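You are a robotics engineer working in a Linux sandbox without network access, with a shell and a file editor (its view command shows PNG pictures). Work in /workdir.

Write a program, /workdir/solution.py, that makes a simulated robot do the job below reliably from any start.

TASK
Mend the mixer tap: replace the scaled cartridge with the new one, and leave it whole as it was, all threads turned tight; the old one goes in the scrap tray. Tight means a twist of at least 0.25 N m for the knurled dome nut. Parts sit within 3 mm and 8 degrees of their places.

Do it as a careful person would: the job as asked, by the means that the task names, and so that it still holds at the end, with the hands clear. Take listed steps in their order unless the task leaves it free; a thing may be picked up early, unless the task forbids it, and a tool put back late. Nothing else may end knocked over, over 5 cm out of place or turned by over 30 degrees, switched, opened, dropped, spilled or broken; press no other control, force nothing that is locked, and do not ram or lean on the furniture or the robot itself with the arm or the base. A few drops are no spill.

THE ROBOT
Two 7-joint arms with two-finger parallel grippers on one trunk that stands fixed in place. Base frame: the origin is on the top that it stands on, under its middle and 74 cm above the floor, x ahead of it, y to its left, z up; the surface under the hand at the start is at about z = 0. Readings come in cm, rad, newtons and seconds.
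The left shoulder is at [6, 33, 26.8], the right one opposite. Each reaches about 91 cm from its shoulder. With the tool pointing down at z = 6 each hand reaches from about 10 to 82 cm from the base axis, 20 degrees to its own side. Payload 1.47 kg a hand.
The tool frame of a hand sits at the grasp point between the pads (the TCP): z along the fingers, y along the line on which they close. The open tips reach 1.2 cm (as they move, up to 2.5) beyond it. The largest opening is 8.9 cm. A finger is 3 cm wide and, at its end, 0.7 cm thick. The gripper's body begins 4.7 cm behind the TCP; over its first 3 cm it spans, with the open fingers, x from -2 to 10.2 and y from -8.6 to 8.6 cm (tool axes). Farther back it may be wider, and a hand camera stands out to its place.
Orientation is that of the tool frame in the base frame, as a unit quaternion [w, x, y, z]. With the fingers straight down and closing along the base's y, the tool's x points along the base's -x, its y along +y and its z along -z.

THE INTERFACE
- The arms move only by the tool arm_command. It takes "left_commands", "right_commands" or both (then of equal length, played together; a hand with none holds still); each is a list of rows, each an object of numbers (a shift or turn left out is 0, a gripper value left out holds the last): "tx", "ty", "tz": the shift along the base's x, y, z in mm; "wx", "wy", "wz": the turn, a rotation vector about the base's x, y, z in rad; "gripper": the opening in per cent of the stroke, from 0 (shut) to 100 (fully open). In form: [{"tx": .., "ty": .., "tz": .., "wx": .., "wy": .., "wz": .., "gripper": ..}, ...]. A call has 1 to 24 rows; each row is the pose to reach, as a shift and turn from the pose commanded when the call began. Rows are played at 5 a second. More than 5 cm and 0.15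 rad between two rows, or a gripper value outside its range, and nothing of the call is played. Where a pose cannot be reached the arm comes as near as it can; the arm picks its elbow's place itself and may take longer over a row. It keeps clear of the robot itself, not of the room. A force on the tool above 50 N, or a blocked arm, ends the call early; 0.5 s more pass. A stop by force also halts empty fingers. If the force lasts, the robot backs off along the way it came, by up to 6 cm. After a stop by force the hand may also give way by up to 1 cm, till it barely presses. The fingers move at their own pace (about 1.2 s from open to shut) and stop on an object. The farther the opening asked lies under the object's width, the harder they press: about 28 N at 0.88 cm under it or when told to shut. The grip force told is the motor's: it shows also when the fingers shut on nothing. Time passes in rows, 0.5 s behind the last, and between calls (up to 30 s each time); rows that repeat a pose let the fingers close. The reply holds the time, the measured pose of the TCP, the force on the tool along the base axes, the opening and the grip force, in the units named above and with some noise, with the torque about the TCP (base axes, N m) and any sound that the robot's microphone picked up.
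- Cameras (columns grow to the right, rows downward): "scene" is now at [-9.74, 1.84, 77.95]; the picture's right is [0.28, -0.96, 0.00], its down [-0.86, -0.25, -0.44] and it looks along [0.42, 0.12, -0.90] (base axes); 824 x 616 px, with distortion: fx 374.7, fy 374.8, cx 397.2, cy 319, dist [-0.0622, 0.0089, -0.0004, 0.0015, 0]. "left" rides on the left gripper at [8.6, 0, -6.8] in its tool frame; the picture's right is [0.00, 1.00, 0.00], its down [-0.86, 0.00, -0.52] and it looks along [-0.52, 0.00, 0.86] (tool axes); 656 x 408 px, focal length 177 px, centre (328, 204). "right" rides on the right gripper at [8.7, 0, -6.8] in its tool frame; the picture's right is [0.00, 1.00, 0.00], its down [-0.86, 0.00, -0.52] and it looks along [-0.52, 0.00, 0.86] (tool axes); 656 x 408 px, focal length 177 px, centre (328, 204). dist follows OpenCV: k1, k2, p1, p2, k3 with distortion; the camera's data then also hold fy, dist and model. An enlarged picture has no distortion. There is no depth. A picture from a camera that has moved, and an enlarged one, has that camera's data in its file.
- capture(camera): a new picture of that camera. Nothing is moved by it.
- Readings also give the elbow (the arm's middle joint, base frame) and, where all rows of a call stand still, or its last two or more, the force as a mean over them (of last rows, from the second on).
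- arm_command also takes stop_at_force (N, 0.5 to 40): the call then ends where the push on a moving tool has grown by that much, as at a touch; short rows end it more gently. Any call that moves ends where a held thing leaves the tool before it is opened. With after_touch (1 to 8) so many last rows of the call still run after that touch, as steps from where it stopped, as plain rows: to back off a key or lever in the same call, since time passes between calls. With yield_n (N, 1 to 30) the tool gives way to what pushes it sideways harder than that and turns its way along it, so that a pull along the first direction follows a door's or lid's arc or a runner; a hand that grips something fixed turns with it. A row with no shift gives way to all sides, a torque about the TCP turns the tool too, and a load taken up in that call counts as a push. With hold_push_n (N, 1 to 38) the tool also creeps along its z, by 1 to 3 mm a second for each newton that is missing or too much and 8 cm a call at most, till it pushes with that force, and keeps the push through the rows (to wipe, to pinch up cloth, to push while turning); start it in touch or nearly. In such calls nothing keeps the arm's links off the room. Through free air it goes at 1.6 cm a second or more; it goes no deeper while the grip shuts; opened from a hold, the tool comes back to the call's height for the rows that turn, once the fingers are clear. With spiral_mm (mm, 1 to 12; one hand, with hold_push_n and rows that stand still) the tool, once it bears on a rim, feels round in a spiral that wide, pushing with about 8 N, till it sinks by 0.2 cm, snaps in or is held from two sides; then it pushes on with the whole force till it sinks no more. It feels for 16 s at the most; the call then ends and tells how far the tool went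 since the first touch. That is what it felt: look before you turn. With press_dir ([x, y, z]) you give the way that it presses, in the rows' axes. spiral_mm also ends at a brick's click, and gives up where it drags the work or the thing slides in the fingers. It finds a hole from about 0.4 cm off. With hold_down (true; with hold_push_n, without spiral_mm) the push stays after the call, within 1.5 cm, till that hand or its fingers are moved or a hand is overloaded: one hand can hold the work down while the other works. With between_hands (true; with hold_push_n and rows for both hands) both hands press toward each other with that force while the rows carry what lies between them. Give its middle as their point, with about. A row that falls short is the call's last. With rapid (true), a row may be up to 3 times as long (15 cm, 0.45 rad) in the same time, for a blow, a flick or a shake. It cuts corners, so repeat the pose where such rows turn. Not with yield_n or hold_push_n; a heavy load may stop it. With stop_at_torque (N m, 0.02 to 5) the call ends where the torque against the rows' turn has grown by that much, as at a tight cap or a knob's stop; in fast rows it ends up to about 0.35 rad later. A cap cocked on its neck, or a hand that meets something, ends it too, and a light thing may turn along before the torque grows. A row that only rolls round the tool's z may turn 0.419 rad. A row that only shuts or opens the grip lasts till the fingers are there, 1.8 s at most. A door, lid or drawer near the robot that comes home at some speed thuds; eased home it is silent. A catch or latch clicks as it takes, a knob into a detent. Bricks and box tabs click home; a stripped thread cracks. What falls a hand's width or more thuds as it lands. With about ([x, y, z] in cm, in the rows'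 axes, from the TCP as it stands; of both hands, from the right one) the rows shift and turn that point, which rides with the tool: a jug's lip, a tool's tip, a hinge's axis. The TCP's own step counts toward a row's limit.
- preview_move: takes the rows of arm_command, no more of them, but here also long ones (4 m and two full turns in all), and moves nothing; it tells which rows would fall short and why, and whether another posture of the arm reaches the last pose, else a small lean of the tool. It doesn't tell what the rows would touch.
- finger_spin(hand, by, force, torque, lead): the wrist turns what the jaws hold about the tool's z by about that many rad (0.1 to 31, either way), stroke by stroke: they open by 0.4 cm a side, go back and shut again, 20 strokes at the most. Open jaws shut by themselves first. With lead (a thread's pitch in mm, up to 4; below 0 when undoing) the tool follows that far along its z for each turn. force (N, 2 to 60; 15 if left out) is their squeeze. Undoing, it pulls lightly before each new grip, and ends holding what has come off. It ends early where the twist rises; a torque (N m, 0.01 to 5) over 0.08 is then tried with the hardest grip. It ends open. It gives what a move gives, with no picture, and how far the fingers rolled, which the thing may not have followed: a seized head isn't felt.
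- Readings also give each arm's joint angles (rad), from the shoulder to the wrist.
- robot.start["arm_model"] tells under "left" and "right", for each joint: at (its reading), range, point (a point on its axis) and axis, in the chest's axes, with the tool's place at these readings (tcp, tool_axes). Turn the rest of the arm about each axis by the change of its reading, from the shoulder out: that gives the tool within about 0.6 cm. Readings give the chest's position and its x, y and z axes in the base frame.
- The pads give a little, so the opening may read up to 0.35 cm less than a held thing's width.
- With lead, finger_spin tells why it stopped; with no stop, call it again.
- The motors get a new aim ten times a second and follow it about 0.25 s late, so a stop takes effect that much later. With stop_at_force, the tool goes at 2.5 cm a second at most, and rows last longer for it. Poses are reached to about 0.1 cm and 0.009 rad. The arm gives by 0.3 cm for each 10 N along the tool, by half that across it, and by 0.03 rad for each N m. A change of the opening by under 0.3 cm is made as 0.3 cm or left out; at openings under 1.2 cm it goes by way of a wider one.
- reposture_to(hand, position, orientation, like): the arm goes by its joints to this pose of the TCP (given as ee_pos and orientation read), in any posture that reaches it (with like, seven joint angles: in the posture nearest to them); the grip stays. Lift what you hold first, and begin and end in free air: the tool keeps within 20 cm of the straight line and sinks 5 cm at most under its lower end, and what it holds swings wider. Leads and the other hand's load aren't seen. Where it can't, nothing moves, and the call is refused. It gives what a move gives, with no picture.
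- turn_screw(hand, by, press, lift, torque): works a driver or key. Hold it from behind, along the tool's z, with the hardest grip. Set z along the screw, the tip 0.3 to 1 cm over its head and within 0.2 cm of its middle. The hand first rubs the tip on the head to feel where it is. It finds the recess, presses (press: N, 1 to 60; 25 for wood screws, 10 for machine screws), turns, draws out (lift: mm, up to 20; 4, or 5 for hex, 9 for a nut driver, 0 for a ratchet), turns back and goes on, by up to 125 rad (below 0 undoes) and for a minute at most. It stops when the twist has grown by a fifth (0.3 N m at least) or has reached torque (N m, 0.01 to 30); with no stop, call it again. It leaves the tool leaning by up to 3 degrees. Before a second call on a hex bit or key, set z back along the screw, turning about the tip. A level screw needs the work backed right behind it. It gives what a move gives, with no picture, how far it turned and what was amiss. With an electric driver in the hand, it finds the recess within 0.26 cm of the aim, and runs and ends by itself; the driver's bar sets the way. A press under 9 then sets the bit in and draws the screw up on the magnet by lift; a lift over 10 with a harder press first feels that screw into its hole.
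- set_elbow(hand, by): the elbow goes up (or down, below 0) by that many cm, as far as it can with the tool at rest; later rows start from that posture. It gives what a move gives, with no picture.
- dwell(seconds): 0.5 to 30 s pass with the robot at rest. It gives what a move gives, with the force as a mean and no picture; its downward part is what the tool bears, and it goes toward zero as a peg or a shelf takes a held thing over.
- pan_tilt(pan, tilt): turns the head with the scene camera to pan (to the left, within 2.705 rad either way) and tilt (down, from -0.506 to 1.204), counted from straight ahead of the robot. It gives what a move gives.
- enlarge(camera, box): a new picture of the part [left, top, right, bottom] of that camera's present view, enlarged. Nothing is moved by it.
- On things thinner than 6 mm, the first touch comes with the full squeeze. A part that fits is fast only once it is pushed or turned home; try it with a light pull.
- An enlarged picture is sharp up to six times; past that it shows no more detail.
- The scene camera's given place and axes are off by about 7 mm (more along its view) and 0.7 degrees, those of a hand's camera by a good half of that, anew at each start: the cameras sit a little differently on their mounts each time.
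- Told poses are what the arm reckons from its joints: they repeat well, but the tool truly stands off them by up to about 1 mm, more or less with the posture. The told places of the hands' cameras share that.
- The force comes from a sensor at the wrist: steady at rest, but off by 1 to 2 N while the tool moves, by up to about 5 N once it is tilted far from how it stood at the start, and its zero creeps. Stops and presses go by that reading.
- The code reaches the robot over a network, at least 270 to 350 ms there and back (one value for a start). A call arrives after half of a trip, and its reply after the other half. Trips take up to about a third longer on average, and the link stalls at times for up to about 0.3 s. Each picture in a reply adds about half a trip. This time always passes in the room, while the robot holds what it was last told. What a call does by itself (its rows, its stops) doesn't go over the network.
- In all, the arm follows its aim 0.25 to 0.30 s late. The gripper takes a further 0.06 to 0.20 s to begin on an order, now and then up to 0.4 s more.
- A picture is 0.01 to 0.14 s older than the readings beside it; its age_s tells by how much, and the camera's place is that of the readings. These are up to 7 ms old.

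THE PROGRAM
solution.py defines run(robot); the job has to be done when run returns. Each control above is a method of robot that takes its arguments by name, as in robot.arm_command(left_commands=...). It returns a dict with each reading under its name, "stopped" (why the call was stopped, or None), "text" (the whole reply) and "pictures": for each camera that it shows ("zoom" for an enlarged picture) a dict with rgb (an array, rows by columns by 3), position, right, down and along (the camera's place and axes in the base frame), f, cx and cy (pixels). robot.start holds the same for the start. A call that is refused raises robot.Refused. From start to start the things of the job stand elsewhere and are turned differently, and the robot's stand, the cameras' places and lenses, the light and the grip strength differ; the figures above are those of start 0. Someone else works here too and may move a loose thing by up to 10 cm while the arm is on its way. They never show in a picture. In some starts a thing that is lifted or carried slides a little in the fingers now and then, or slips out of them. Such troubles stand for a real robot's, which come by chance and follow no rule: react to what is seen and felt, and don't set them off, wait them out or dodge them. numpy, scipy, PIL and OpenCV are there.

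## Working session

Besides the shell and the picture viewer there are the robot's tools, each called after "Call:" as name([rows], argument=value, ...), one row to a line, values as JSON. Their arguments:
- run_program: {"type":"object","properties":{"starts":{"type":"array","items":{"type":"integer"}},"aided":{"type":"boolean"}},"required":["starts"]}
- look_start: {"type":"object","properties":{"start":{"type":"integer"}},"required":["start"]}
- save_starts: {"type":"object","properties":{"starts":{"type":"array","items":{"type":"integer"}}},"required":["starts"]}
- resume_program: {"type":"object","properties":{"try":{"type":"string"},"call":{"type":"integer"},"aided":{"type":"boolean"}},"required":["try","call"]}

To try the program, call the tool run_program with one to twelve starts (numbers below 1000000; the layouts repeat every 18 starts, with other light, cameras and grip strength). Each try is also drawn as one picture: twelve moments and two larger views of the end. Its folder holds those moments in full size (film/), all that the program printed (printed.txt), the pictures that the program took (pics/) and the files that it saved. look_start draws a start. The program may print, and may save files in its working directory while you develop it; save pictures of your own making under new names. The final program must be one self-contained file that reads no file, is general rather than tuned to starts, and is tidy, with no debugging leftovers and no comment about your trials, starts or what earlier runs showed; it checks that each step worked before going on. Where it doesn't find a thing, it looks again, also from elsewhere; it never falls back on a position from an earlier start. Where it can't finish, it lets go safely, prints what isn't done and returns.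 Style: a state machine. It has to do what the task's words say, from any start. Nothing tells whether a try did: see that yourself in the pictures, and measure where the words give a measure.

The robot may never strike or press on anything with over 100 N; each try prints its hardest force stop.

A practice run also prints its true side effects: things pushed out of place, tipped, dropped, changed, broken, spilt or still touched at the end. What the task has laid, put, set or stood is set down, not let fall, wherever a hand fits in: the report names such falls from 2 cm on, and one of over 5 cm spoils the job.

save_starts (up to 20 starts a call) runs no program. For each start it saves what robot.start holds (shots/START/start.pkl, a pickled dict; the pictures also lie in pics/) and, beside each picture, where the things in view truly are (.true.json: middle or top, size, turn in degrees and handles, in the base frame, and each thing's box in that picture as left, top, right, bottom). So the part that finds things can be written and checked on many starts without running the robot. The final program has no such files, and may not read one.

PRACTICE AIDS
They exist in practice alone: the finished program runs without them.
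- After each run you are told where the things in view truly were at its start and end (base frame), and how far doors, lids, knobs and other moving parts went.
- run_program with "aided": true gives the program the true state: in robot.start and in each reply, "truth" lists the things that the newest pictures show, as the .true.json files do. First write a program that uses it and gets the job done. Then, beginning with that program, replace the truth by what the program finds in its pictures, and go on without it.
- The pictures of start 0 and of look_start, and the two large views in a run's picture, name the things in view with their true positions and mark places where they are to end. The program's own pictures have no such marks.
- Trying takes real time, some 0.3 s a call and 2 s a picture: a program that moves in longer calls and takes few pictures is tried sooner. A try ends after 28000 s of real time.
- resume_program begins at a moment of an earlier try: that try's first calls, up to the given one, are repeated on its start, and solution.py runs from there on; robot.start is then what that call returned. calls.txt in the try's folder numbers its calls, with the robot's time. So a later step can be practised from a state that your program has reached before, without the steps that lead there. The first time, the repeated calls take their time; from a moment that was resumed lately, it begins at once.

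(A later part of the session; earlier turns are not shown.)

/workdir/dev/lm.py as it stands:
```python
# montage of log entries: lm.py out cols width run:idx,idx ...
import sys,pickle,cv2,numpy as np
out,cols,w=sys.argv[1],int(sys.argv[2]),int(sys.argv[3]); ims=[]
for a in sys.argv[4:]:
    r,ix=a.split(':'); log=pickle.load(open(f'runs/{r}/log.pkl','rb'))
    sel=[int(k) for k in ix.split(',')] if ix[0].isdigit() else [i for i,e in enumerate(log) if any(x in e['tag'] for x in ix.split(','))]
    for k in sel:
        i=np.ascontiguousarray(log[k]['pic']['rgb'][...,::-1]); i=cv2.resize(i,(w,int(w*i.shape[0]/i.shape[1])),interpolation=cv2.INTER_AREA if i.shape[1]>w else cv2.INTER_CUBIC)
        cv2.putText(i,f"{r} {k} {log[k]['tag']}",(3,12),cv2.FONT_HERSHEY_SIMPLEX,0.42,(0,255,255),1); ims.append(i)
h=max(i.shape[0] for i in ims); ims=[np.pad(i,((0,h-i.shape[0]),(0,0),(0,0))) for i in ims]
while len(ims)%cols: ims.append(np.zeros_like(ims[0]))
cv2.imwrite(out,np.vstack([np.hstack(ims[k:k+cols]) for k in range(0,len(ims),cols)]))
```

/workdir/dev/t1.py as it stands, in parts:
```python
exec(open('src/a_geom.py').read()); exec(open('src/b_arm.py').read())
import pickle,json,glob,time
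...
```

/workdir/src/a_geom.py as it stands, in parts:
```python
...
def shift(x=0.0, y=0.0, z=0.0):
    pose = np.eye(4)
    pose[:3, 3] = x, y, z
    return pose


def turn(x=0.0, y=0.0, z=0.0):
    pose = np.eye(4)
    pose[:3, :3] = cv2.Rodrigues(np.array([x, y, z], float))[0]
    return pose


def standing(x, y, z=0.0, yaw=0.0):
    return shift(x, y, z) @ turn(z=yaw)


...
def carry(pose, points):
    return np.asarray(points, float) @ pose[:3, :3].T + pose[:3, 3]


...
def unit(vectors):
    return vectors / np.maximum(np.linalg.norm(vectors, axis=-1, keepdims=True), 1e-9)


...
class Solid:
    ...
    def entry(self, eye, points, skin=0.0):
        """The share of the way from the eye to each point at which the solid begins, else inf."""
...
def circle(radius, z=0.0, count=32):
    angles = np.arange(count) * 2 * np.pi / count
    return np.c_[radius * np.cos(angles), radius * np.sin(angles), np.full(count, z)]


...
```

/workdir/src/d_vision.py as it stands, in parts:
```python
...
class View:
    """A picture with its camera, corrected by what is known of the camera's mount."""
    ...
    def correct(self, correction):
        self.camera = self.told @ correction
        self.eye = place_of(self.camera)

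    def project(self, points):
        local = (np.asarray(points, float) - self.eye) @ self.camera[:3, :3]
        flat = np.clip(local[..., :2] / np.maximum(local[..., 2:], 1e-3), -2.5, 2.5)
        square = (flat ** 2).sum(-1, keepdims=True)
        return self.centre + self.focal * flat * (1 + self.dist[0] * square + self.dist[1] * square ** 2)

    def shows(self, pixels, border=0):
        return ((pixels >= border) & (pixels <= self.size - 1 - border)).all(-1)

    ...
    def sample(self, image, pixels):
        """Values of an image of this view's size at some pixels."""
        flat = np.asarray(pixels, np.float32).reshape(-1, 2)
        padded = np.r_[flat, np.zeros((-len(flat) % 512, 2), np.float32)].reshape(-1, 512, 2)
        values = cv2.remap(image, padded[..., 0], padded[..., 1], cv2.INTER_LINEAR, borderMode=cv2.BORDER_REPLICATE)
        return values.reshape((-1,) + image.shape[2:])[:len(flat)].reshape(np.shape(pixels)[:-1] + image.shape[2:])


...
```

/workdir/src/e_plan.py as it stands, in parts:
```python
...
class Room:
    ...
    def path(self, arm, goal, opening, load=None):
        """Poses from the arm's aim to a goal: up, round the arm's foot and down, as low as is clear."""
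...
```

View /workdir/dev/m.png

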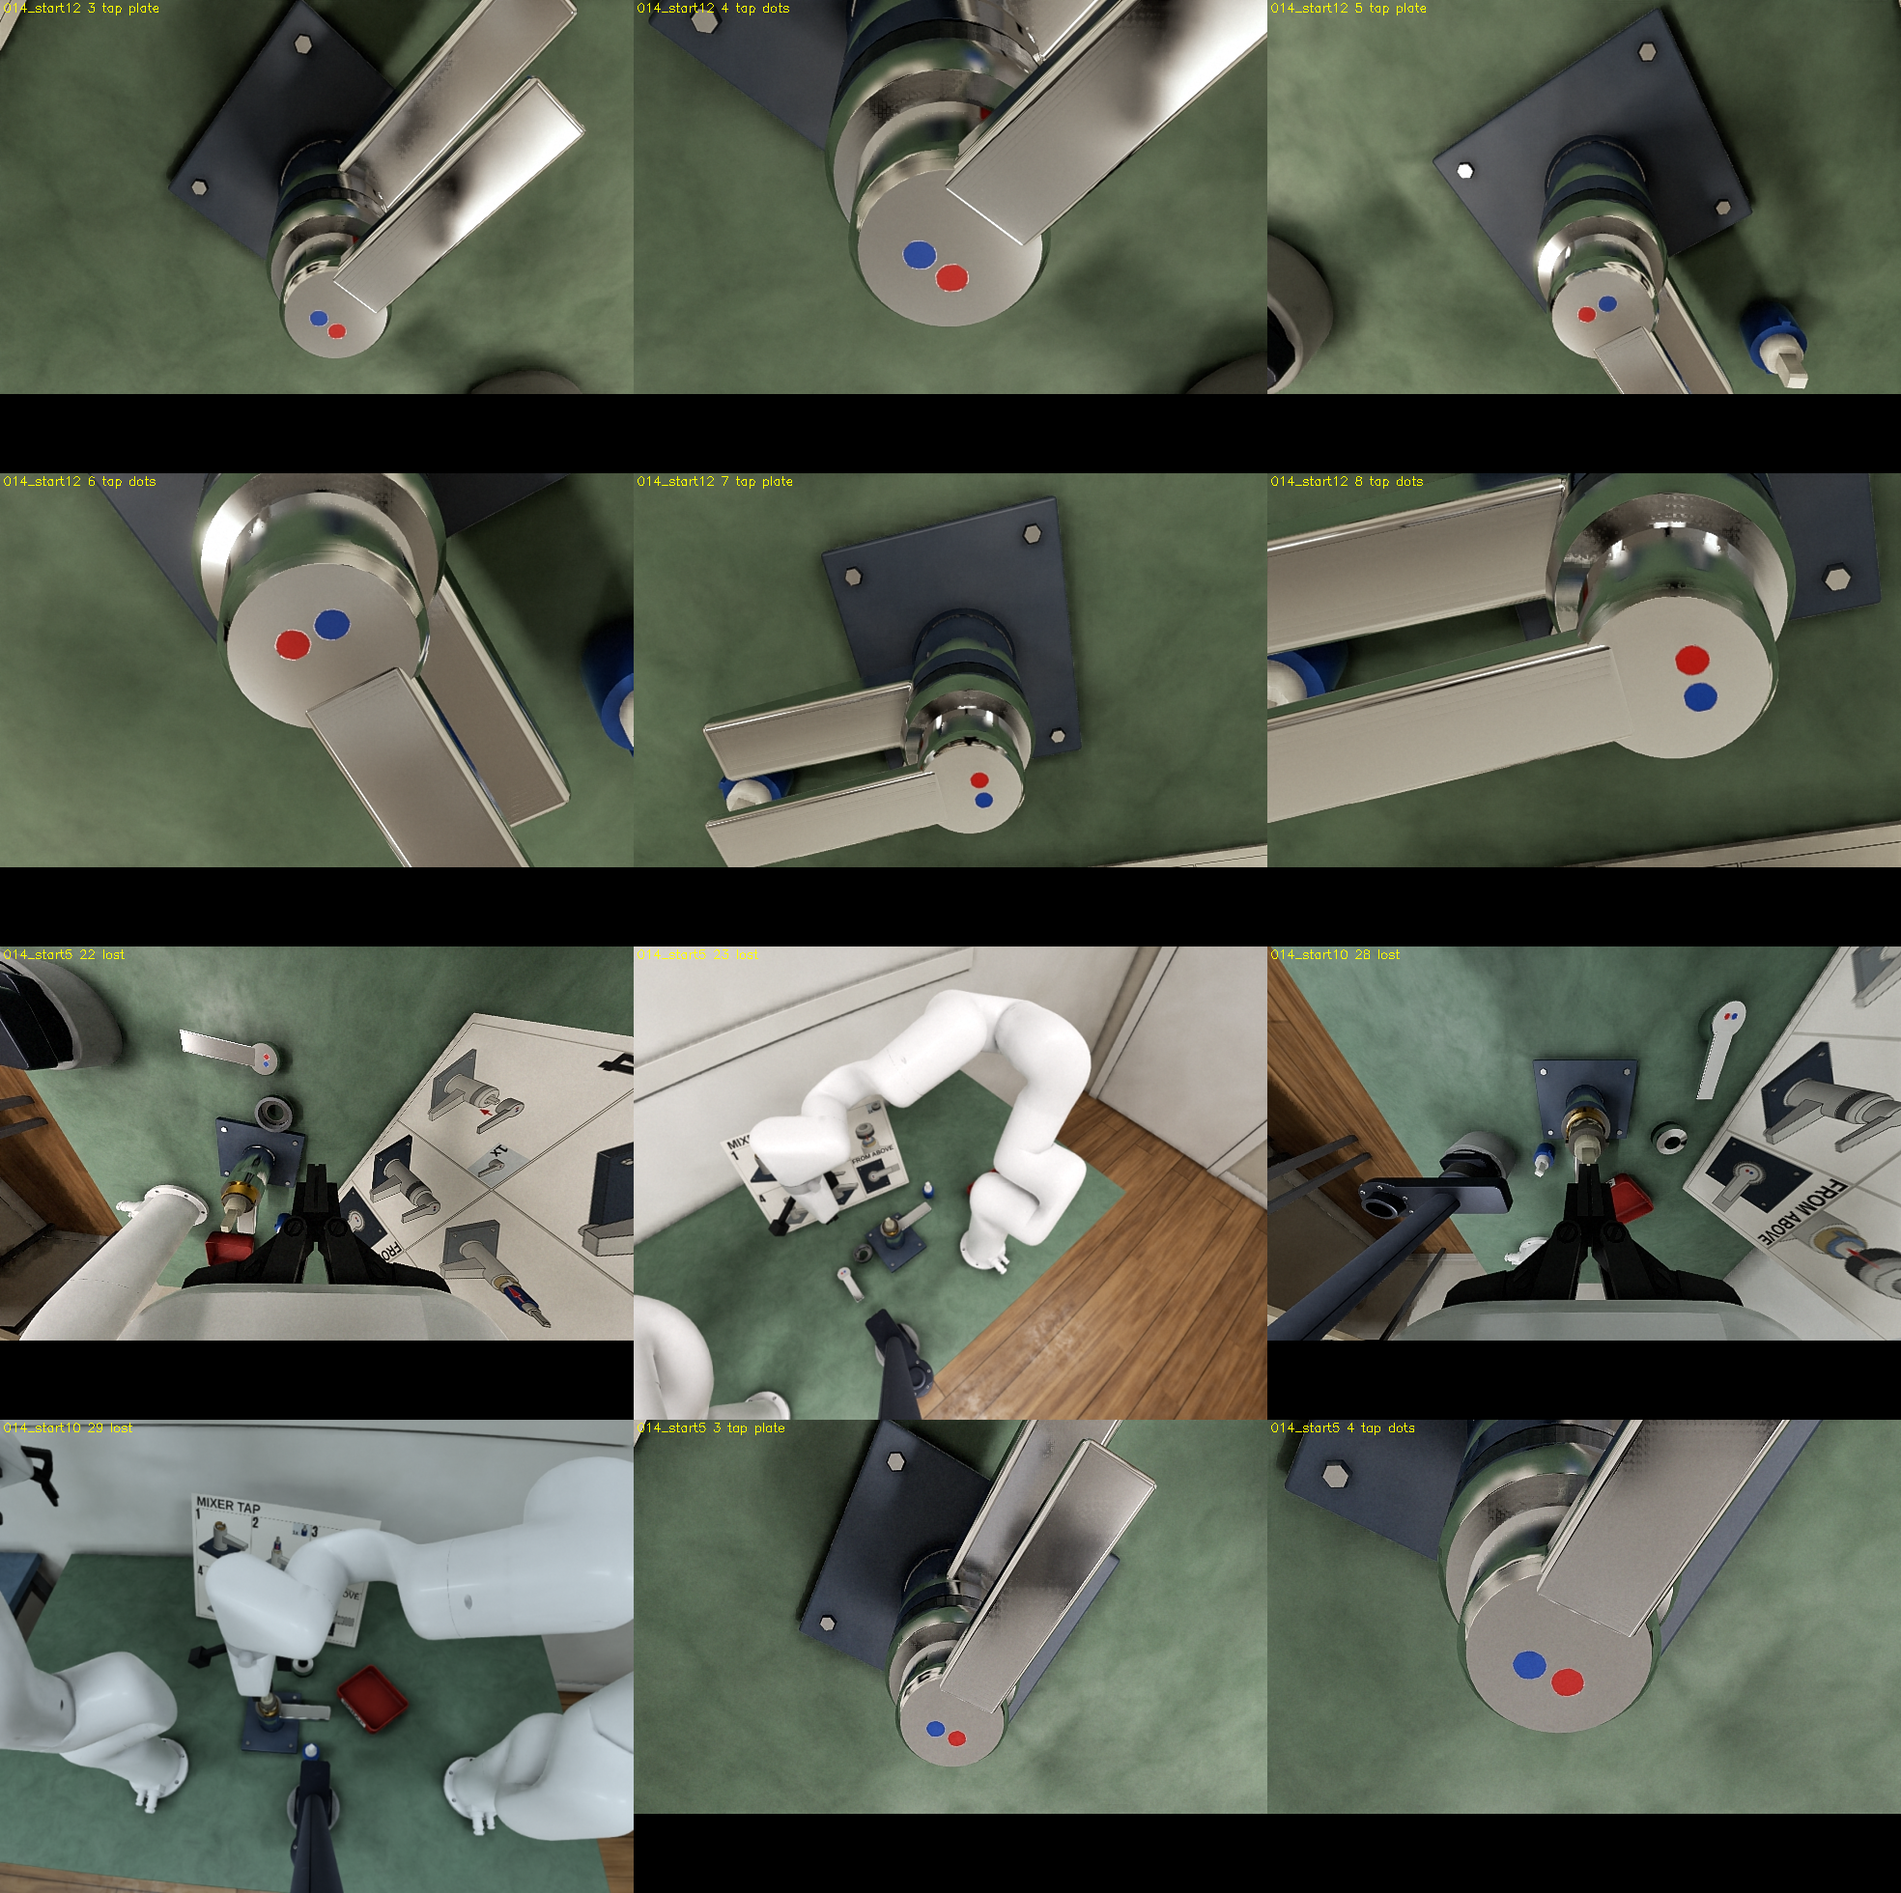

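```bash
cd /workdir && cat > dev/data.py <<'E'
# datasets for offline checks
import json,pickle,glob,sys,os,numpy as np
def load(*names):
    g={}
    for n in names: exec(compile(open(f'/workdir/src/{n}.py').read(),n,'exec'),g)
    return g
TN={'lever':'tap lever','nut':'knurled dome nut','old':'scaled cartridge','new':'new cartridge','tray':'scrap tray','leaflet':'leaflet'}
def st(x,y,z,yaw):
    c,s=np.cos(yaw),np.sin(yaw); return np.array([[c,-s,0,x],[s,c,0,y],[0,0,1,z],[0,0,0,1.]])
def poses(raw):
    out={}
    for k,n in TN.items():
        if n in raw:
            t=raw[n]; P=st(*t['centre'][:2],t['foot_top_z'][0],np.radians(t['yaw']))
            if k=='lever': P=P@st(0,3.45,0,0)
            out[k]=P
    return out
TRAYS={4:None}
def layout(s):
    s%=18; th={}
    for f in glob.glob(f'/workdir/shots/{s}/pics/*.true.json'):
        for t in json.load(open(f))['things']: th[t['name']]=t
    P=poses(th); P['tap']=st(*P['nut'][:2,3],0,np.radians(th['tap lever']['yaw']))
    if s==14: P['tray']=st(44.7,-34.5,0,np.radians(-51))
    return P
def shot(s): return pickle.load(open(f'/workdir/shots/{s}/start.pkl','rb'))
def log(r): return pickle.load(open(f'/workdir/runs/{r}/log.pkl','rb'))
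E
cat > dev/c1.py <<'E'
import sys; sys.path.insert(0,'dev')
from data import *
globals().update(load('a_geom','b_arm','c_parts','d_vision'))
def mat_of(rgb):
    f=np.log(cv2.GaussianBlur(rgb,(0,0),1.5).astype(np.float32)+6)[::3,::3].reshape(-1,3)
    a=f[:,1]-f[:,0]; b=f[:,1]-f[:,2]
    m=(a+b>0.25)&(a>0.05)&(b>0.02)
    return np.median(f[m],0),np.median(a[m]),np.median(b[m]),m.mean(),np.percentile(a[m],[5,95]),np.percentile(b[m],[5,95])
np.set_printoptions(precision=2,suppress=True,linewidth=170)
for s in range(18):
    d=shot(s)
    print(s,*[f"| {c} G={np.exp(m[0][1]):.0f} a={m[1]:.2f} b={m[2]:.2f} {m[4]} {m[5]}" for c in ('scene','left','right') for m in [mat_of(d['pictures'][c]['rgb'])]])
for r in ('014_start5','014_start12'):
    for e in log(r):
        if e['cam']=='right':
            m=mat_of(e['pic']['rgb']); print(r,e['tag'],f"G={np.exp(m[0][1]):.0f} a={m[1]:.2f} b={m[2]:.2f} {m[3]:.2f}",end=' ; ')
    print()
E
python3 dev/c1.py | cut -c1-2500; python3 -c "
import pickle;d=pickle.load(open('shots/0/start.pkl','rb'));print({k:v for k,v in d['pictures']['scene'].items() if k!='rgb'});print({k:v for k,v in d['pictures']['left'].items() if k!='rgb'})"
```

```text
0 | scene G=103 a=0.19 b=0.24 [0.15 0.22] [0.19 0.29] | left G=112 a=0.17 b=0.26 [0.12 0.2 ] [0.21 0.3 ] | right G=120 a=0.19 b=0.25 [0.16 0.22] [0.2  0.29]
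1 | scene G=86 a=0.23 b=0.22 [0.19 0.26] [0.17 0.27] | left G=81 a=0.23 b=0.23 [0.18 0.26] [0.17 0.27] | right G=93 a=0.23 b=0.21 [0.18 0.27] [0.14 0.26]
2 | scene G=93 a=0.16 b=0.28 [0.12 0.19] [0.23 0.32] | left G=86 a=0.16 b=0.27 [0.11 0.19] [0.22 0.31] | right G=79 a=0.15 b=0.30 [0.11 0.18] [0.24 0.34]
3 | scene G=107 a=0.18 b=0.22 [0.14 0.2 ] [0.18 0.25] | left G=124 a=0.20 b=0.20 [0.16 0.23] [0.16 0.23] | right G=100 a=0.14 b=0.24 [0.1  0.17] [0.19 0.27]
4 | scene G=122 a=0.23 b=0.22 [0.17 0.26] [0.16 0.26] | left G=125 a=0.20 b=0.19 [0.14 0.22] [0.13 0.23] | right G=130 a=0.19 b=0.18 [0.14 0.25] [0.13 0.25]
5 | scene G=115 a=0.19 b=0.19 [0.15 0.21] [0.16 0.22] | left G=120 a=0.20 b=0.16 [0.17 0.23] [0.12 0.19] | right G=100 a=0.17 b=0.20 [0.14 0.2 ] [0.18 0.24]
6 | scene G=97 a=0.14 b=0.30 [0.1  0.17] [0.25 0.34] | left G=99 a=0.11 b=0.28 [0.08 0.15] [0.25 0.33] | right G=98 a=0.15 b=0.28 [0.11 0.18] [0.25 0.32]
7 | scene G=108 a=0.13 b=0.27 [0.1  0.16] [0.23 0.32] | left G=117 a=0.20 b=0.24 [0.14 0.23] [0.19 0.27] | right G=93 a=0.15 b=0.25 [0.09 0.18] [0.18 0.3 ]
8 | scene G=102 a=0.18 b=0.23 [0.14 0.21] [0.18 0.26] | left G=119 a=0.21 b=0.19 [0.15 0.24] [0.13 0.22] | right G=113 a=0.20 b=0.19 [0.14 0.25] [0.12 0.23]
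9 | scene G=82 a=0.19 b=0.21 [0.15 0.22] [0.16 0.25] | left G=91 a=0.25 b=0.16 [0.21 0.29] [0.13 0.2 ] | right G=106 a=0.28 b=0.16 [0.22 0.31] [0.11 0.18]
10 | scene G=90 a=0.29 b=0.14 [0.25 0.32] [0.1  0.17] | left G=93 a=0.21 b=0.13 [0.18 0.24] [0.1  0.16] | right G=104 a=0.22 b=0.17 [0.18 0.25] [0.13 0.2 ]
11 | scene G=102 a=0.23 b=0.22 [0.18 0.25] [0.16 0.25] | left G=91 a=0.21 b=0.20 [0.18 0.25] [0.17 0.24] | right G=150 a=0.29 b=0.16 [0.24 0.31] [0.12 0.19]
12 | scene G=86 a=0.12 b=0.27 [0.09 0.15] [0.23 0.32] | left G=83 a=0.16 b=0.27 [0.13 0.19] [0.21 0.32] | right G=89 a=0.14 b=0.28 [0.1  0.17] [0.24 0.33]
13 | scene G=100 a=0.20 b=0.21 [0.15 0.23] [0.16 0.25] | left G=93 a=0.22 b=0.21 [0.17 0.26] [0.17 0.26] | right G=112 a=0.21 b=0.20 [0.17 0.24] [0.17 0.24]
14 | scene G=95 a=0.27 b=0.16 [0.22 0.31] [0.11 0.2 ] | left G=89 a=0.19 b=0.17 [0.15 0.24] [0.14 0.24] | right G=96 a=0.24 b=0.13 [0.21 0.27] [0.1  0.16]
15 | scene G=86 a=0.22 b=0.15 [0.18 0.26] [0.11 0.2 ] | left G=95 a=0.24 b=0.15 [0.18 0.27] [0.1 0.2] | right G=84 a=0.20 b=0.15 [0.16 0.24] [0.1 0.2]
16 | scene G=140 a=0.20 b=0.19 [0.16 0.23] [0.15 0.23] | left G=120 a=0.16 b=0.23 [0.1  0.19] [0.17 0.26] | right G=114 a=0.19 b=0.18 [0.14 0.22] [0.12 0.23]
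17 | scene G=114 a=0.23 b=0.21 [0.19 0.26] [0.17 0.24] | left G=94 a=0.22 b=0.21 [0.19 0.25] [0.16 0.24] | right G=100 a=0.17 b=0.22 [0.13 0.19] [0.17 0.26]
014_start5 survey G=108 a=0.16 b=0.19 0.37 ; 014_start5 tap plate G=116 a=0.15 b=0.19 0.67 ; 014_start5 tap dots G=127 a=0.14 b=0.17 0.60 ; 014_start5 tap plate G=126 a=0.15 b=0.18 0.62 ; 014_start5 tap dots G=136 a=0.15 b=0.19 0.55 ; 014_start5 tap plate G=108 a=0.17 b=0.20 0.67 ; 014_start5 tap dots G=93 a=0.17 b=0.22 0.43 ; 014_start5 wide lever G=101 a=0.16 b=0.19 0.29 ; 014_start5 hover lever G=104 a=0.17 b=0.20 0.55 ; 014_start5 gripped lever G=104 a=0.17 b=0.21 0.42 ; 014_start5 lifted lever G=104 a=0.17 b=0.21 0.38 ; 014_start5 carried lever G=127 a=0.14 b=0.17 0.52 ; 014_start5 wide carried lever G=91 a=0.16 b=0.21 0.59 ; 014_start5 put lever G=110 a=0.13 b=0.17 0.58 ; 014_start5 wide nut G=102 a=0.15 b=0.19 0.35 ; 014_start5 hover nut G=125 a=0.16 b=0.19 0.50 ; 014_start5 gripped nut G=116 a=0.15 b=0.18 0.39 ; 014_start5 undone nut G=104 a=0.17 b=0.21 0.30 ; 014_start5 lifted nut G=97 a=0.17 b=0.21 0.32 ; 014_start5 stopped nut G=102 a=0.17 b=0.21 0.24 ; 014_start5 lost G=109 a=0.16 b=0.19 0.35 ; 
014_start12 survey G=103 a=0.13 b=0.26 0.35 ; 014_start12 tap plate G=100 a=0.14 b=0.27 0.66 ; 014_start12 tap dots G=104 a=0.13 b=0.26 0.58 ; 014_start12 tap plate G=104 a=0.13 b=0.27 0.70 ; 014_start12 tap dots G=104 a=0.14 b=0.27 0.60 ; 014_start12 tap plate G=97 a=0.15 b=0.28 0.68 ; 014_start12 tap dots G=83 a=0.15 b=0.30 0.44 ; 014_start12 wide lever G=102 a=0.13 b=0.26 0.32 ; 014_start12 hover lever G=85 a=0.14 b=0.28 0.58 ; 014_start12 gripped lever G=98 a=0.14 b=0.28 0.50 ; 014_start12 lifted lever G=105 a=0.14 b=0.28 0.46 ; 014_start12 carried lever G=108 a=0.11 b=0.24 0.63 ; 014_start12 wide carried lever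 G=99 a=0.14 b=0.27 0.65 ; 014_start12 put lever G=115 a=0.10 b=0.23 0.70 ; 014_start12 wide nut G=103 a=0.13 b=0.26 0.43 ; 014_start12 hover nut G=104 a=0.14 b=0.27 0.51 ; 014_start12 gripped nut G=94 a=0.13 b=0.26 0.45 ; 014_start12 undone nut G=79 a=0.15 b=0.29 0.33 ; 014_start12 lifted nut G=78 a=0.15 b=0.29 0.33 ; 014_start12 carried nut G=89 a=0.12 b=0.26 0.66 ; 014_start12 wide carried nut G=98 a=0.13 b=0.25 0.55 ; 014_start12 put nut G=86 a=0.11 b=0.25 0.85 ; 014_start12 wide old G=94 a=0.13 b=0.27 0.26 ; 014_start12 hover old G=100 a=0.15 b=0.28 0.62 ; 014_start12 gripped old G=94 a=0.14 b=0.28 0.59 ; 014_start12 lifted old G=96 a=0.14 b=0.28 0.51 ; 014_start12 carried old G=135 a=0.11 b=0.23 0.33 ; 014_start12 wide carried old G=97 a=0.12 b=0.27 0.50 ; 014_start12 put old G=121 a=0.10 b=0.24 0.12 ; 014_start12 wide new G=96 a=0.14 b=0.28 0.40 ; 014_start12 hover new G=89 a=0.15 b=0.29 0.76 ; 014_start12 gripped new G=97 a=0.15 b=0.29 0.59 ; 014_start12 lifted new G=92 a=0.15 b=0.29 0.68 ; 014_start12 over new G=94 a=0.14 b=0.28 0.61 ; 014_start12 seated new G=94 a=0.14 b=0.28 0.56 ; 014_start12 mounted new G=96 a=0.14 b=0.28 0.44 ; 014_start12 wide nut G=93 a=0.13 b=0.25 0.60 ; 014_start12 hover nut G=85 a=0.13 b=0.27 0.83 ; 014_start12 gripped nut G=78 a=0.13 b=0.27 0.67 ; 014_start12 lifted nut G=87 a=0.13 b=0.28 0.65 ; 014_start12 over nut G=94 a=0.13 b=0.27 0.47 ; 014_start12 spun G=81 a=0.15 b=0.29 0.38 ; 014_start12 spun G=93 a=0.13 b=0.26 0.46 ; 014_start12 mounted nut G=96 a=0.13 b=0.27 0.58 ; 014_start12 wide lever G=92 a=0.14 b=0.27 0.64 ; 014_start12 hover lever G=91 a=0.09 b=0.24 0.67 ; 014_start12 gripped lever G=90 a=0.11 b=0.25 0.63 ; 014_start12 lifted lever G=115 a=0.11 b=0.24 0.62 ; 014_start12 over lever G=98 a=0.14 b=0.28 0.47 ; 014_start12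 seated lever G=94 a=0.14 b=0.28 0.50 ; 014_start12 mounted lever G=101 a=0.14
{'position': array([-9.74,  1.84, 77.95]), 'right': array([ 0.2818, -0.9595,  0.    ]), 'down': array([-0.8639, -0.2537, -0.4351]), 'along': array([ 0.4175,  0.1226, -0.9004]), 'f': 374.7, 'cx': 397.2, 'cy': 319.0, 'fy': 374.8, 'dist': array([-0.0622,  0.0089, -0.0004,  0.0015,  0.    ]), 'model': 'radial', 'age_s': 0.138}
{'position': array([23.88, 42.33, 42.41]), 'right': array([3.0e-04, 1.0e+00, 1.1e-03]), 'down': array([ 8.558e-01, -8.000e-04,  5.173e-01]), 'along': array([ 5.173e-01,  7.000e-04, -8.558e-01]), 'f': 176.7, 'cx': 328.0, 'cy': 204.0, 'age_s': 0.117}
```

View /workdir/dev/sheet_scene_1.png

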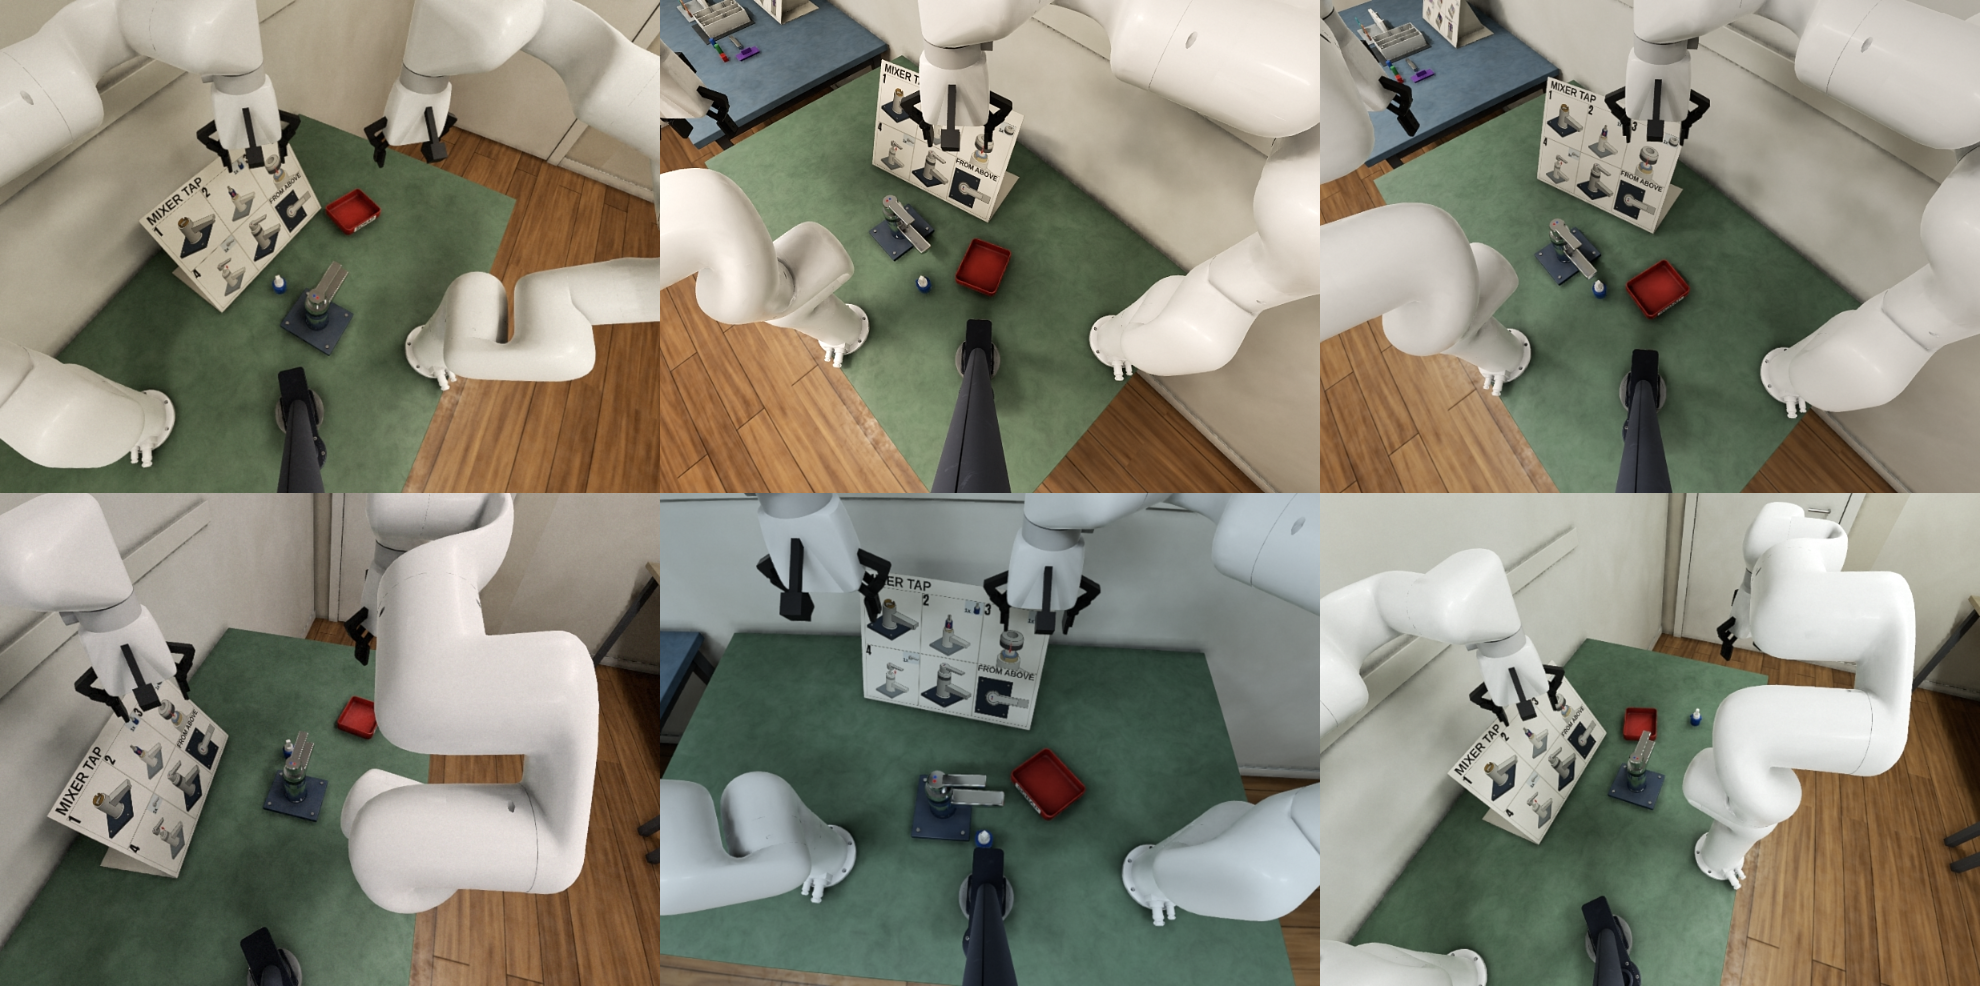

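```bash
cd /workdir
python3 - <<'E'
s=open('src/a_geom.py').read()
s+='''

def ring(radius, z, x=0.0, y=0.0, count=36):
    """A closed line whose sides touch a level circle."""
    corners = circle(radius / np.cos(np.pi / count), z, count) + [x, y, 0]
    return np.r_[corners, corners[:1]]


def frame_of(xs, ys, z):
    """A closed line round a level rectangle."""
    return [(xs[i], ys[j], z) for i, j in ((0, 0), (1, 0), (1, 1), (0, 1), (0, 0))]


class Shape:
    """A thing as solids, and what a camera sees of it: creases, round sides and spots of colour."""

    def __init__(self, solids, creases=(), barrels=(), spots=(), spacing=0.35):
        self.solids, self.barrels, self.spacing = list(solids), list(barrels), spacing
        self.creases, self.spots = list(creases), list(spots)
        points, tangents = [np.zeros((0, 3))], [np.zeros((0, 3))]
        for line in self.creases:
            for a, b in zip(np.array(line[:-1], float), np.array(line[1:], float)):
                count = max(1, round(np.linalg.norm(b - a) / spacing))
                points.append(a + np.outer((np.arange(count) + 0.5) / count, b - a))
                tangents.append(np.tile(unit(b - a), (count, 1)))
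        self.points, self.tangents = np.vstack(points), np.vstack(tangents)
        self.corners = np.vstack([solid.corners for solid in self.solids])
        self.middle = (self.corners.min(0) + self.corners.max(0)) / 2
        self.radius = np.linalg.norm(self.corners - self.middle, axis=1).max()

    def hides(self, eye, points):
        """Which points the thing hides from an eye, all in its own frame."""
        return np.any([solid.entry(eye, points, skin=0.04) < 1 for solid in self.solids], axis=0)

    def edges(self, eye):
        """Points and directions of the edges that an eye sees, all in the thing's own frame."""
        points, tangents = [self.points], [self.tangents]
        away, bearing = np.hypot(*eye[:2]), np.arctan2(eye[1], eye[0])
        for (radius, low, high), side in itertools.product(self.barrels, (-1, 1)):
            if away > 1.1 * radius:
                angle = bearing + side * np.arccos(radius / away)
                heights = np.arange(low + self.spacing / 2, high, self.spacing)
                points.append(np.array([(radius * np.cos(angle), radius * np.sin(angle), z) for z in heights]))
                tangents.append(np.tile([0.0, 0.0, 1.0], (len(heights), 1)))
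        points, tangents = np.vstack(points), np.vstack(tangents)
        seen = ~self.hides(eye, points)
        return points[seen], tangents[seen]
'''
open('src/a_geom.py','w').write(s)
E
cat > dev/cal0.py <<'E'
# calibrate logged runs with dots+bolts (blob based), for model measuring
import sys; sys.path.insert(0,'dev')
from data import *
globals().update(load('a_geom','b_arm','c_parts','d_vision'))
np.set_printoptions(precision=3,suppress=True,linewidth=170)
def blobs(mask,amin):
    n,lab,st,c=cv2.connectedComponentsWithStats(mask.astype(np.uint8))
    return [(c[i]+0.0,st[i]) for i in range(1,n) if st[i,4]>amin]
out={}
for r in ('013_start3','013_start14','014_start5','014_start10','014_start12'):
    T=layout(int(r.split('start')[1]))['tap']; obs=[]
    for e in log(r):
        if not e['tag'].startswith('tap'): continue
        v=View(e['pic']); im=v.rgb.astype(float)
        if 'dots' in e['tag']:
            for k,(m,g) in enumerate((((im[...,0]>1.8*im[...,1])&(im[...,0]>90),[-.4,.4,15]),((im[...,2]>1.4*im[...,0])&(im[...,2]>im[...,0]+35),[.4,.4,15]))):
                u=v.project(carry(T,g)); b=min(blobs(m,300),key=lambda b:np.linalg.norm(b[0]-u)); obs.append((v,k,b[0]))
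        else:
            g=im.mean(2)
            for k,(sx,sy) in enumerate(((1,1),(1,-1),(-1,1),(-1,-1))):
                u=v.project(carry(T,[sx*5.6,sy*4.6,1.3])); x0,y0=int(u[0])-25,int(u[1])-25
                if x0<0 or y0<0 or y0+50>408: continue
                w=g[y0:y0+50,x0:x0+50]; md=np.median(w)
                bs=[b for b in blobs(w>md+0.5*(w.max()-md),40) if b[1][0]>0 and b[1][1]>0 and b[1][0]+b[1][2]<50 and b[1][1]+b[1][3]<50 and b[1][4]>0.6*b[1][2]*b[1][3]]
                if len(bs)==1: obs.append((v,2+k,bs[0][0]+[x0,y0]))
    P=np.array([[-.4,.4,15],[.4,.4,15],[5.6,4.6,1.3],[5.6,-4.6,1.3],[-5.6,4.6,1.3],[-5.6,-4.6,1.3]])
    def res(x):
        C=shift(*x[:3])@turn(*x[3:6]); Q=carry(T@standing(x[6],x[7],0,x[8]),P); o=[]
        for v,k,u in obs:
            v.correct(C); o.append((v.project(Q[k])-u)/v.focal*np.linalg.norm(v.eye-Q[k])*10)
        return np.concatenate(o)
    f=least_squares(res,np.zeros(9),loss='soft_l1',f_scale=.1); x=f.x
    print(r,len(obs),x,'rms mm',np.sqrt((f.fun**2).mean()).round(2))
    out[r]=(shift(*x[:3])@turn(*x[3:6]),T@standing(x[6],x[7],0,x[8]))
pickle.dump(out,open('dev/cal0.pkl','wb'))
E
python3 dev/cal0.py
cat > dev/hough.py <<'E'
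import sys; sys.path.insert(0,'dev')
from data import *
globals().update(load('a_geom','b_arm','c_parts','d_vision'))
cal=pickle.load(open('dev/cal0.pkl','rb'))
def tensor(v):
    f=cv2.GaussianBlur(np.log(v.rgb.astype(np.float32)+25),(0,0),1.0); gx=cv2.Sobel(f,-1,1,0)/8; gy=cv2.Sobel(f,-1,0,1)/8
    return np.dstack([(gx*gx).sum(2),(gx*gy).sum(2),(gy*gy).sum(2)])
def strength(v,J,P,Tn):
    u=v.project(P); t=unit(v.project(P+0.01*Tn)-u); j=v.sample(J,u)
    a=j[...,0]*t[...,0]**2+2*j[...,1]*t[...,0]*t[...,1]+j[...,2]*t[...,1]**2; n=j[...,0]+j[...,2]-a
    s=np.maximum(np.sqrt(np.maximum(n,0))-2*np.sqrt(np.maximum(a,0)),0); return s/(s+0.05)*v.shows(u,2)
def views(tags):
    for r,(C,T) in cal.items():
        for e in log(r):
            if e['tag'] in tags: v=View(e['pic'],C); yield v,tensor(v),T,e
def peaks(A,xs,ys,n=10,label=''):
    m=(A==ndimage.maximum_filter(A,9)); idx=np.argwhere(m); idx=idx[np.argsort(-A[m])][:n]
    print(label,[(round(xs[i],2),round(ys[j],2),round(float(A[i,j]),2)) for i,j in idx])
def rings(tags,rs,zs,pose,label):
    A=0;n=0; an=np.arange(48)*2*np.pi/48
    R,Z,An=np.meshgrid(rs,zs,an,indexing='ij'); P=np.stack([R*np.cos(An),R*np.sin(An),Z],-1); Tn=np.stack([-np.sin(An),np.cos(An),0*Z],-1)
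    for v,J,T,e in views(tags):
        Q=pose(T,e); A=A+strength(v,J,carry(Q,P),Tn@Q[:3,:3].T).mean(-1); n+=1
    peaks(A/n,rs,zs,12,label); return A/n
if __name__=='__main__':
    np.set_printoptions(legacy='1.25')
    ims=[]
    for tags,z0,z1,zz in ((('tap dots','hover lever'),12.4,15.4,12.4),(('hover nut',),9.4,12.6,9.6),(('hover old','mounted new'),9.2,12.4,7.7),(('tap plate',),0.5,3.7,0)):
        rs=np.arange(0.8,3.2,0.02); zs=np.arange(z0,z1,0.02)-zz
        def pose(T,e): return T@shift(z=zz) if tags!=('hover nut',) or e['truth']['knurled dome nut']['centre'][2]>5 else shift(z=-500)
        A=rings(tags,rs,zs,pose,str(tags)); ims.append(cv2.resize((255*A/A.max()).astype(np.uint8).T[::-1],(400,533)))
    cv2.imwrite('dev/m.png',np.hstack(ims))
E
python3 dev/hough.py
```

```text
013_start3 14 [ 0.122  0.36   0.014  0.005  0.01  -0.011 -0.013  0.041  0.017] rms mm 0.1
013_start14 13 [-2.098  0.09   0.691 -0.001  0.112 -0.187 -0.048  0.028  0.221] rms mm 0.16
014_start5 14 [-0.117 -0.005  0.101 -0.004  0.004 -0.027  0.026 -0.053  0.021] rms mm 0.07
014_start10 14 [ 0.022  0.145  0.746 -0.    -0.019  0.036  0.005 -0.075 -0.041] rms mm 0.08
014_start12 14 [-0.539 -0.3   -0.082  0.003 -0.005  0.     0.036  0.009  0.   ] rms mm 0.13
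('tap dots', 'hover lever') [(1.68, 2.56, 0.49), (1.9, 2.22, 0.36), (1.9, 0.02, 0.24), (1.88, 1.1, 0.18), (1.86, 0.88, 0.18), (1.78, 0.5, 0.18), (1.72, 0.3, 0.17), (1.9, 1.52, 0.16), (1.46, 2.0, 0.15), (2.2, 1.76, 0.14), (0.86, 2.66, 0.13), (2.52, 0.0, 0.12)]
('hover nut',) [(1.04, 2.32, 0.4), (2.38, 2.28, 0.37), (1.22, 2.56, 0.32), (2.62, 1.08, 0.22), (2.66, 1.2, 0.21), (2.64, -0.14, 0.21), (2.88, 1.68, 0.14), (2.64, 1.6, 0.13), (1.88, 1.32, 0.12), (1.98, 1.5, 0.12), (2.62, 1.78, 0.11), (0.94, -0.2, 0.11)]
('hover old', 'mounted new') [(1.88, 2.94, 0.63), (2.64, 1.76, 0.62), (1.74, 3.04, 0.58), (1.78, 3.16, 0.57), (2.02, 2.92, 0.54), (1.16, 3.06, 0.35), (2.08, 2.36, 0.35), (1.14, 4.04, 0.34), (2.22, 2.3, 0.32), (1.46, 3.7, 0.31), (2.08, 1.9, 0.31), (1.62, 3.4, 0.29)]
('tap plate',) [(2.7, 1.24, 0.31), (2.92, 1.14, 0.31), (2.74, 1.5, 0.3), (2.8, 1.9, 0.3), (2.82, 0.5, 0.29), (2.62, 0.8, 0.29), (2.78, 3.0, 0.24), (2.82, 3.36, 0.24), (2.58, 1.98, 0.24), (2.64, 2.5, 0.24), (2.6, 2.18, 0.24), (2.8, 2.68, 0.24)]
```

View /workdir/dev/m.png

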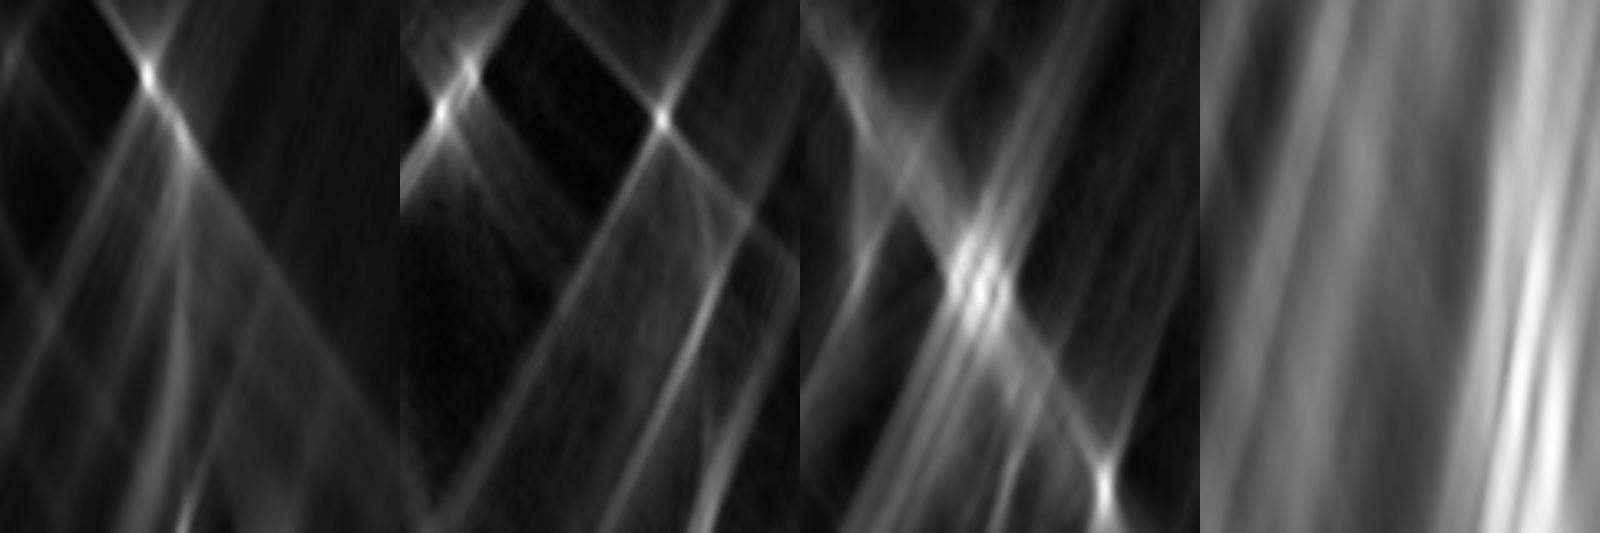

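```bash
cd /workdir
sed -i 's/\[-.4,.4,15\],\[.4,.4,15\],\[5.6/[-.4,.4,15.04],[.4,.4,15.04],[5.6/; s/return np.concatenate(o)/return np.concatenate(o+[[x[8]*300]])/' dev/cal0.py && python3 dev/cal0.py && cat > dev/h2.py <<'E'
import sys; sys.path.insert(0,'dev')
from hough import *
np.set_printoptions(legacy='1.25')
def lines(V,As,Zs,make,label,n=5):
    A=0
    a,z=np.meshgrid(As,Zs,indexing='ij'); P,Tn=make(a[...,None],z[...,None])
    for v,J,T,e in V: A=A+strength(v,J,carry(T,P),Tn@T[:3,:3].T).mean(-1)
    peaks(A/len(V),As,Zs,n,label)
def S(*c): return np.stack(np.broadcast_arrays(*c),-1).astype(float)
sg=np.repeat([-1,1],5); d=np.tile(np.linspace(-1,1,5),2)
V=list(views(('tap plate','tap dots')))
for y in (-2.5,-5,-7.8):
    lines(V,np.arange(.6,1.4,.02),np.arange(14.2,16.2,.02),lambda a,z:(S(a*sg,y+.5*d,z-.05*d),S(0*a*sg+0*z,1,-.1)),f'handle y={y}')
lines(V,np.arange(-9.2,-8.2,.02),np.arange(15,16.2,.02),lambda a,z:(S(.7*d,a,z),S(1+0*a*d+0*z,0,0)),'handle end')
lines(V,np.arange(-1.6,-.5,.02),np.arange(14.6,15.6,.02),lambda a,z:(S(.7*d,a,z),S(1+0*a*d+0*z,0,0)),'handle root')
V=list(views(('tap plate','hover nut','hover old','wide nut','wide old','wide lever')))
for y in (-4,-8,-11.5):
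    lines(V,np.arange(1,2.2,.02),np.arange(4,10,.04),lambda a,z:(S(a*sg,y+.5*d,z-.05*d),S(0*a*sg+0*z,1,-.1)),f'spout y={y}')
lines(V,np.arange(-15,-11,.04),np.arange(4,10,.04),lambda a,z:(S(1*d,a,z),S(1+0*a*d+0*z,0,0)),'spout end')
lines(V,np.arange(6.2,7.5,.02),np.arange(-.4,1.6,.04),lambda a,z:(S(a*sg,4*d,z),S(0*a*sg+0*z,1,0)),'plate x')
lines(V,np.arange(5.2,6.5,.02),np.arange(-.4,1.6,.04),lambda a,z:(S(5*d,a*sg,z),S(1+0*a*sg+0*z,0,0)),'plate y')
E
python3 dev/h2.py; python3 dev/lm.py dev/m.png 2 900 014_start12:8,25,32,34,39,47
```

```text
013_start3 14 [ 0.265  0.407  0.025  0.007  0.001  0.004 -0.013  0.04   0.   ] rms mm 0.11
013_start14 13 [-0.234 -0.092  0.562 -0.    -0.003  0.003 -0.037  0.055  0.   ] rms mm 0.17
014_start5 14 [ 0.06   0.043  0.112 -0.002 -0.007 -0.009  0.025 -0.053  0.   ] rms mm 0.08
014_start10 14 [-0.309  0.193  0.755  0.001  0.003  0.001  0.01  -0.079 -0.   ] rms mm 0.08
014_start12 14 [-0.534 -0.252 -0.075  0.005 -0.006  0.     0.036  0.008  0.   ] rms mm 0.13
handle y=-2.5 [(1.06, 15.04, 0.78), (0.98, 15.22, 0.77), (1.18, 14.8, 0.53), (1.38, 16.06, 0.29)]
handle y=-5 [(1.06, 15.3, 0.62), (0.96, 15.5, 0.58), (1.18, 15.1, 0.46), (1.18, 16.0, 0.3), (0.9, 14.38, 0.28)]
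handle y=-7.8 [(1.06, 15.58, 0.26), (0.96, 15.74, 0.24), (0.76, 14.94, 0.15), (0.7, 14.74, 0.14), (0.6, 14.2, 0.14)]
handle end [(-8.68, 15.66, 0.24), (-8.74, 15.04, 0.1), (-8.9, 15.94, 0.01), (-9.14, 15.52, 0.01), (-9.04, 15.78, 0.01)]
handle root [(-0.94, 15.06, 0.43), (-1.22, 14.62, 0.24), (-1.16, 15.58, 0.15), (-0.64, 15.06, 0.04), (-1.52, 15.56, 0.02)]
spout y=-4 [(1.54, 7.0, 0.33), (1.36, 7.52, 0.29), (1.74, 8.28, 0.28), (1.82, 9.08, 0.28), (1.7, 7.88, 0.28)]
spout y=-8 [(1.52, 7.12, 0.52), (1.36, 7.64, 0.48), (1.26, 7.28, 0.45), (1.62, 6.16, 0.4), (1.46, 5.12, 0.32)]
spout y=-11.5 [(1.52, 7.12, 0.36), (1.66, 6.72, 0.32), (1.48, 5.96, 0.27), (1.3, 6.2, 0.25), (1.26, 7.24, 0.24)]
spout end [(-12.28, 7.44, 0.26), (-11.6, 8.72, 0.11), (-11.4, 8.92, 0.11), (-11.64, 9.28, 0.09), (-11.04, 9.72, 0.09)]
plate x [(6.92, 0.84, 0.43), (7.48, -0.36, 0.31), (7.42, 0.48, 0.29), (6.48, -0.28, 0.05), (6.52, 0.16, 0.05)]
plate y [(5.92, 1.04, 0.31), (6.48, -0.0, 0.21), (6.2, 0.2, 0.21), (6.26, 1.12, 0.21), (5.8, -0.36, 0.17)]
```

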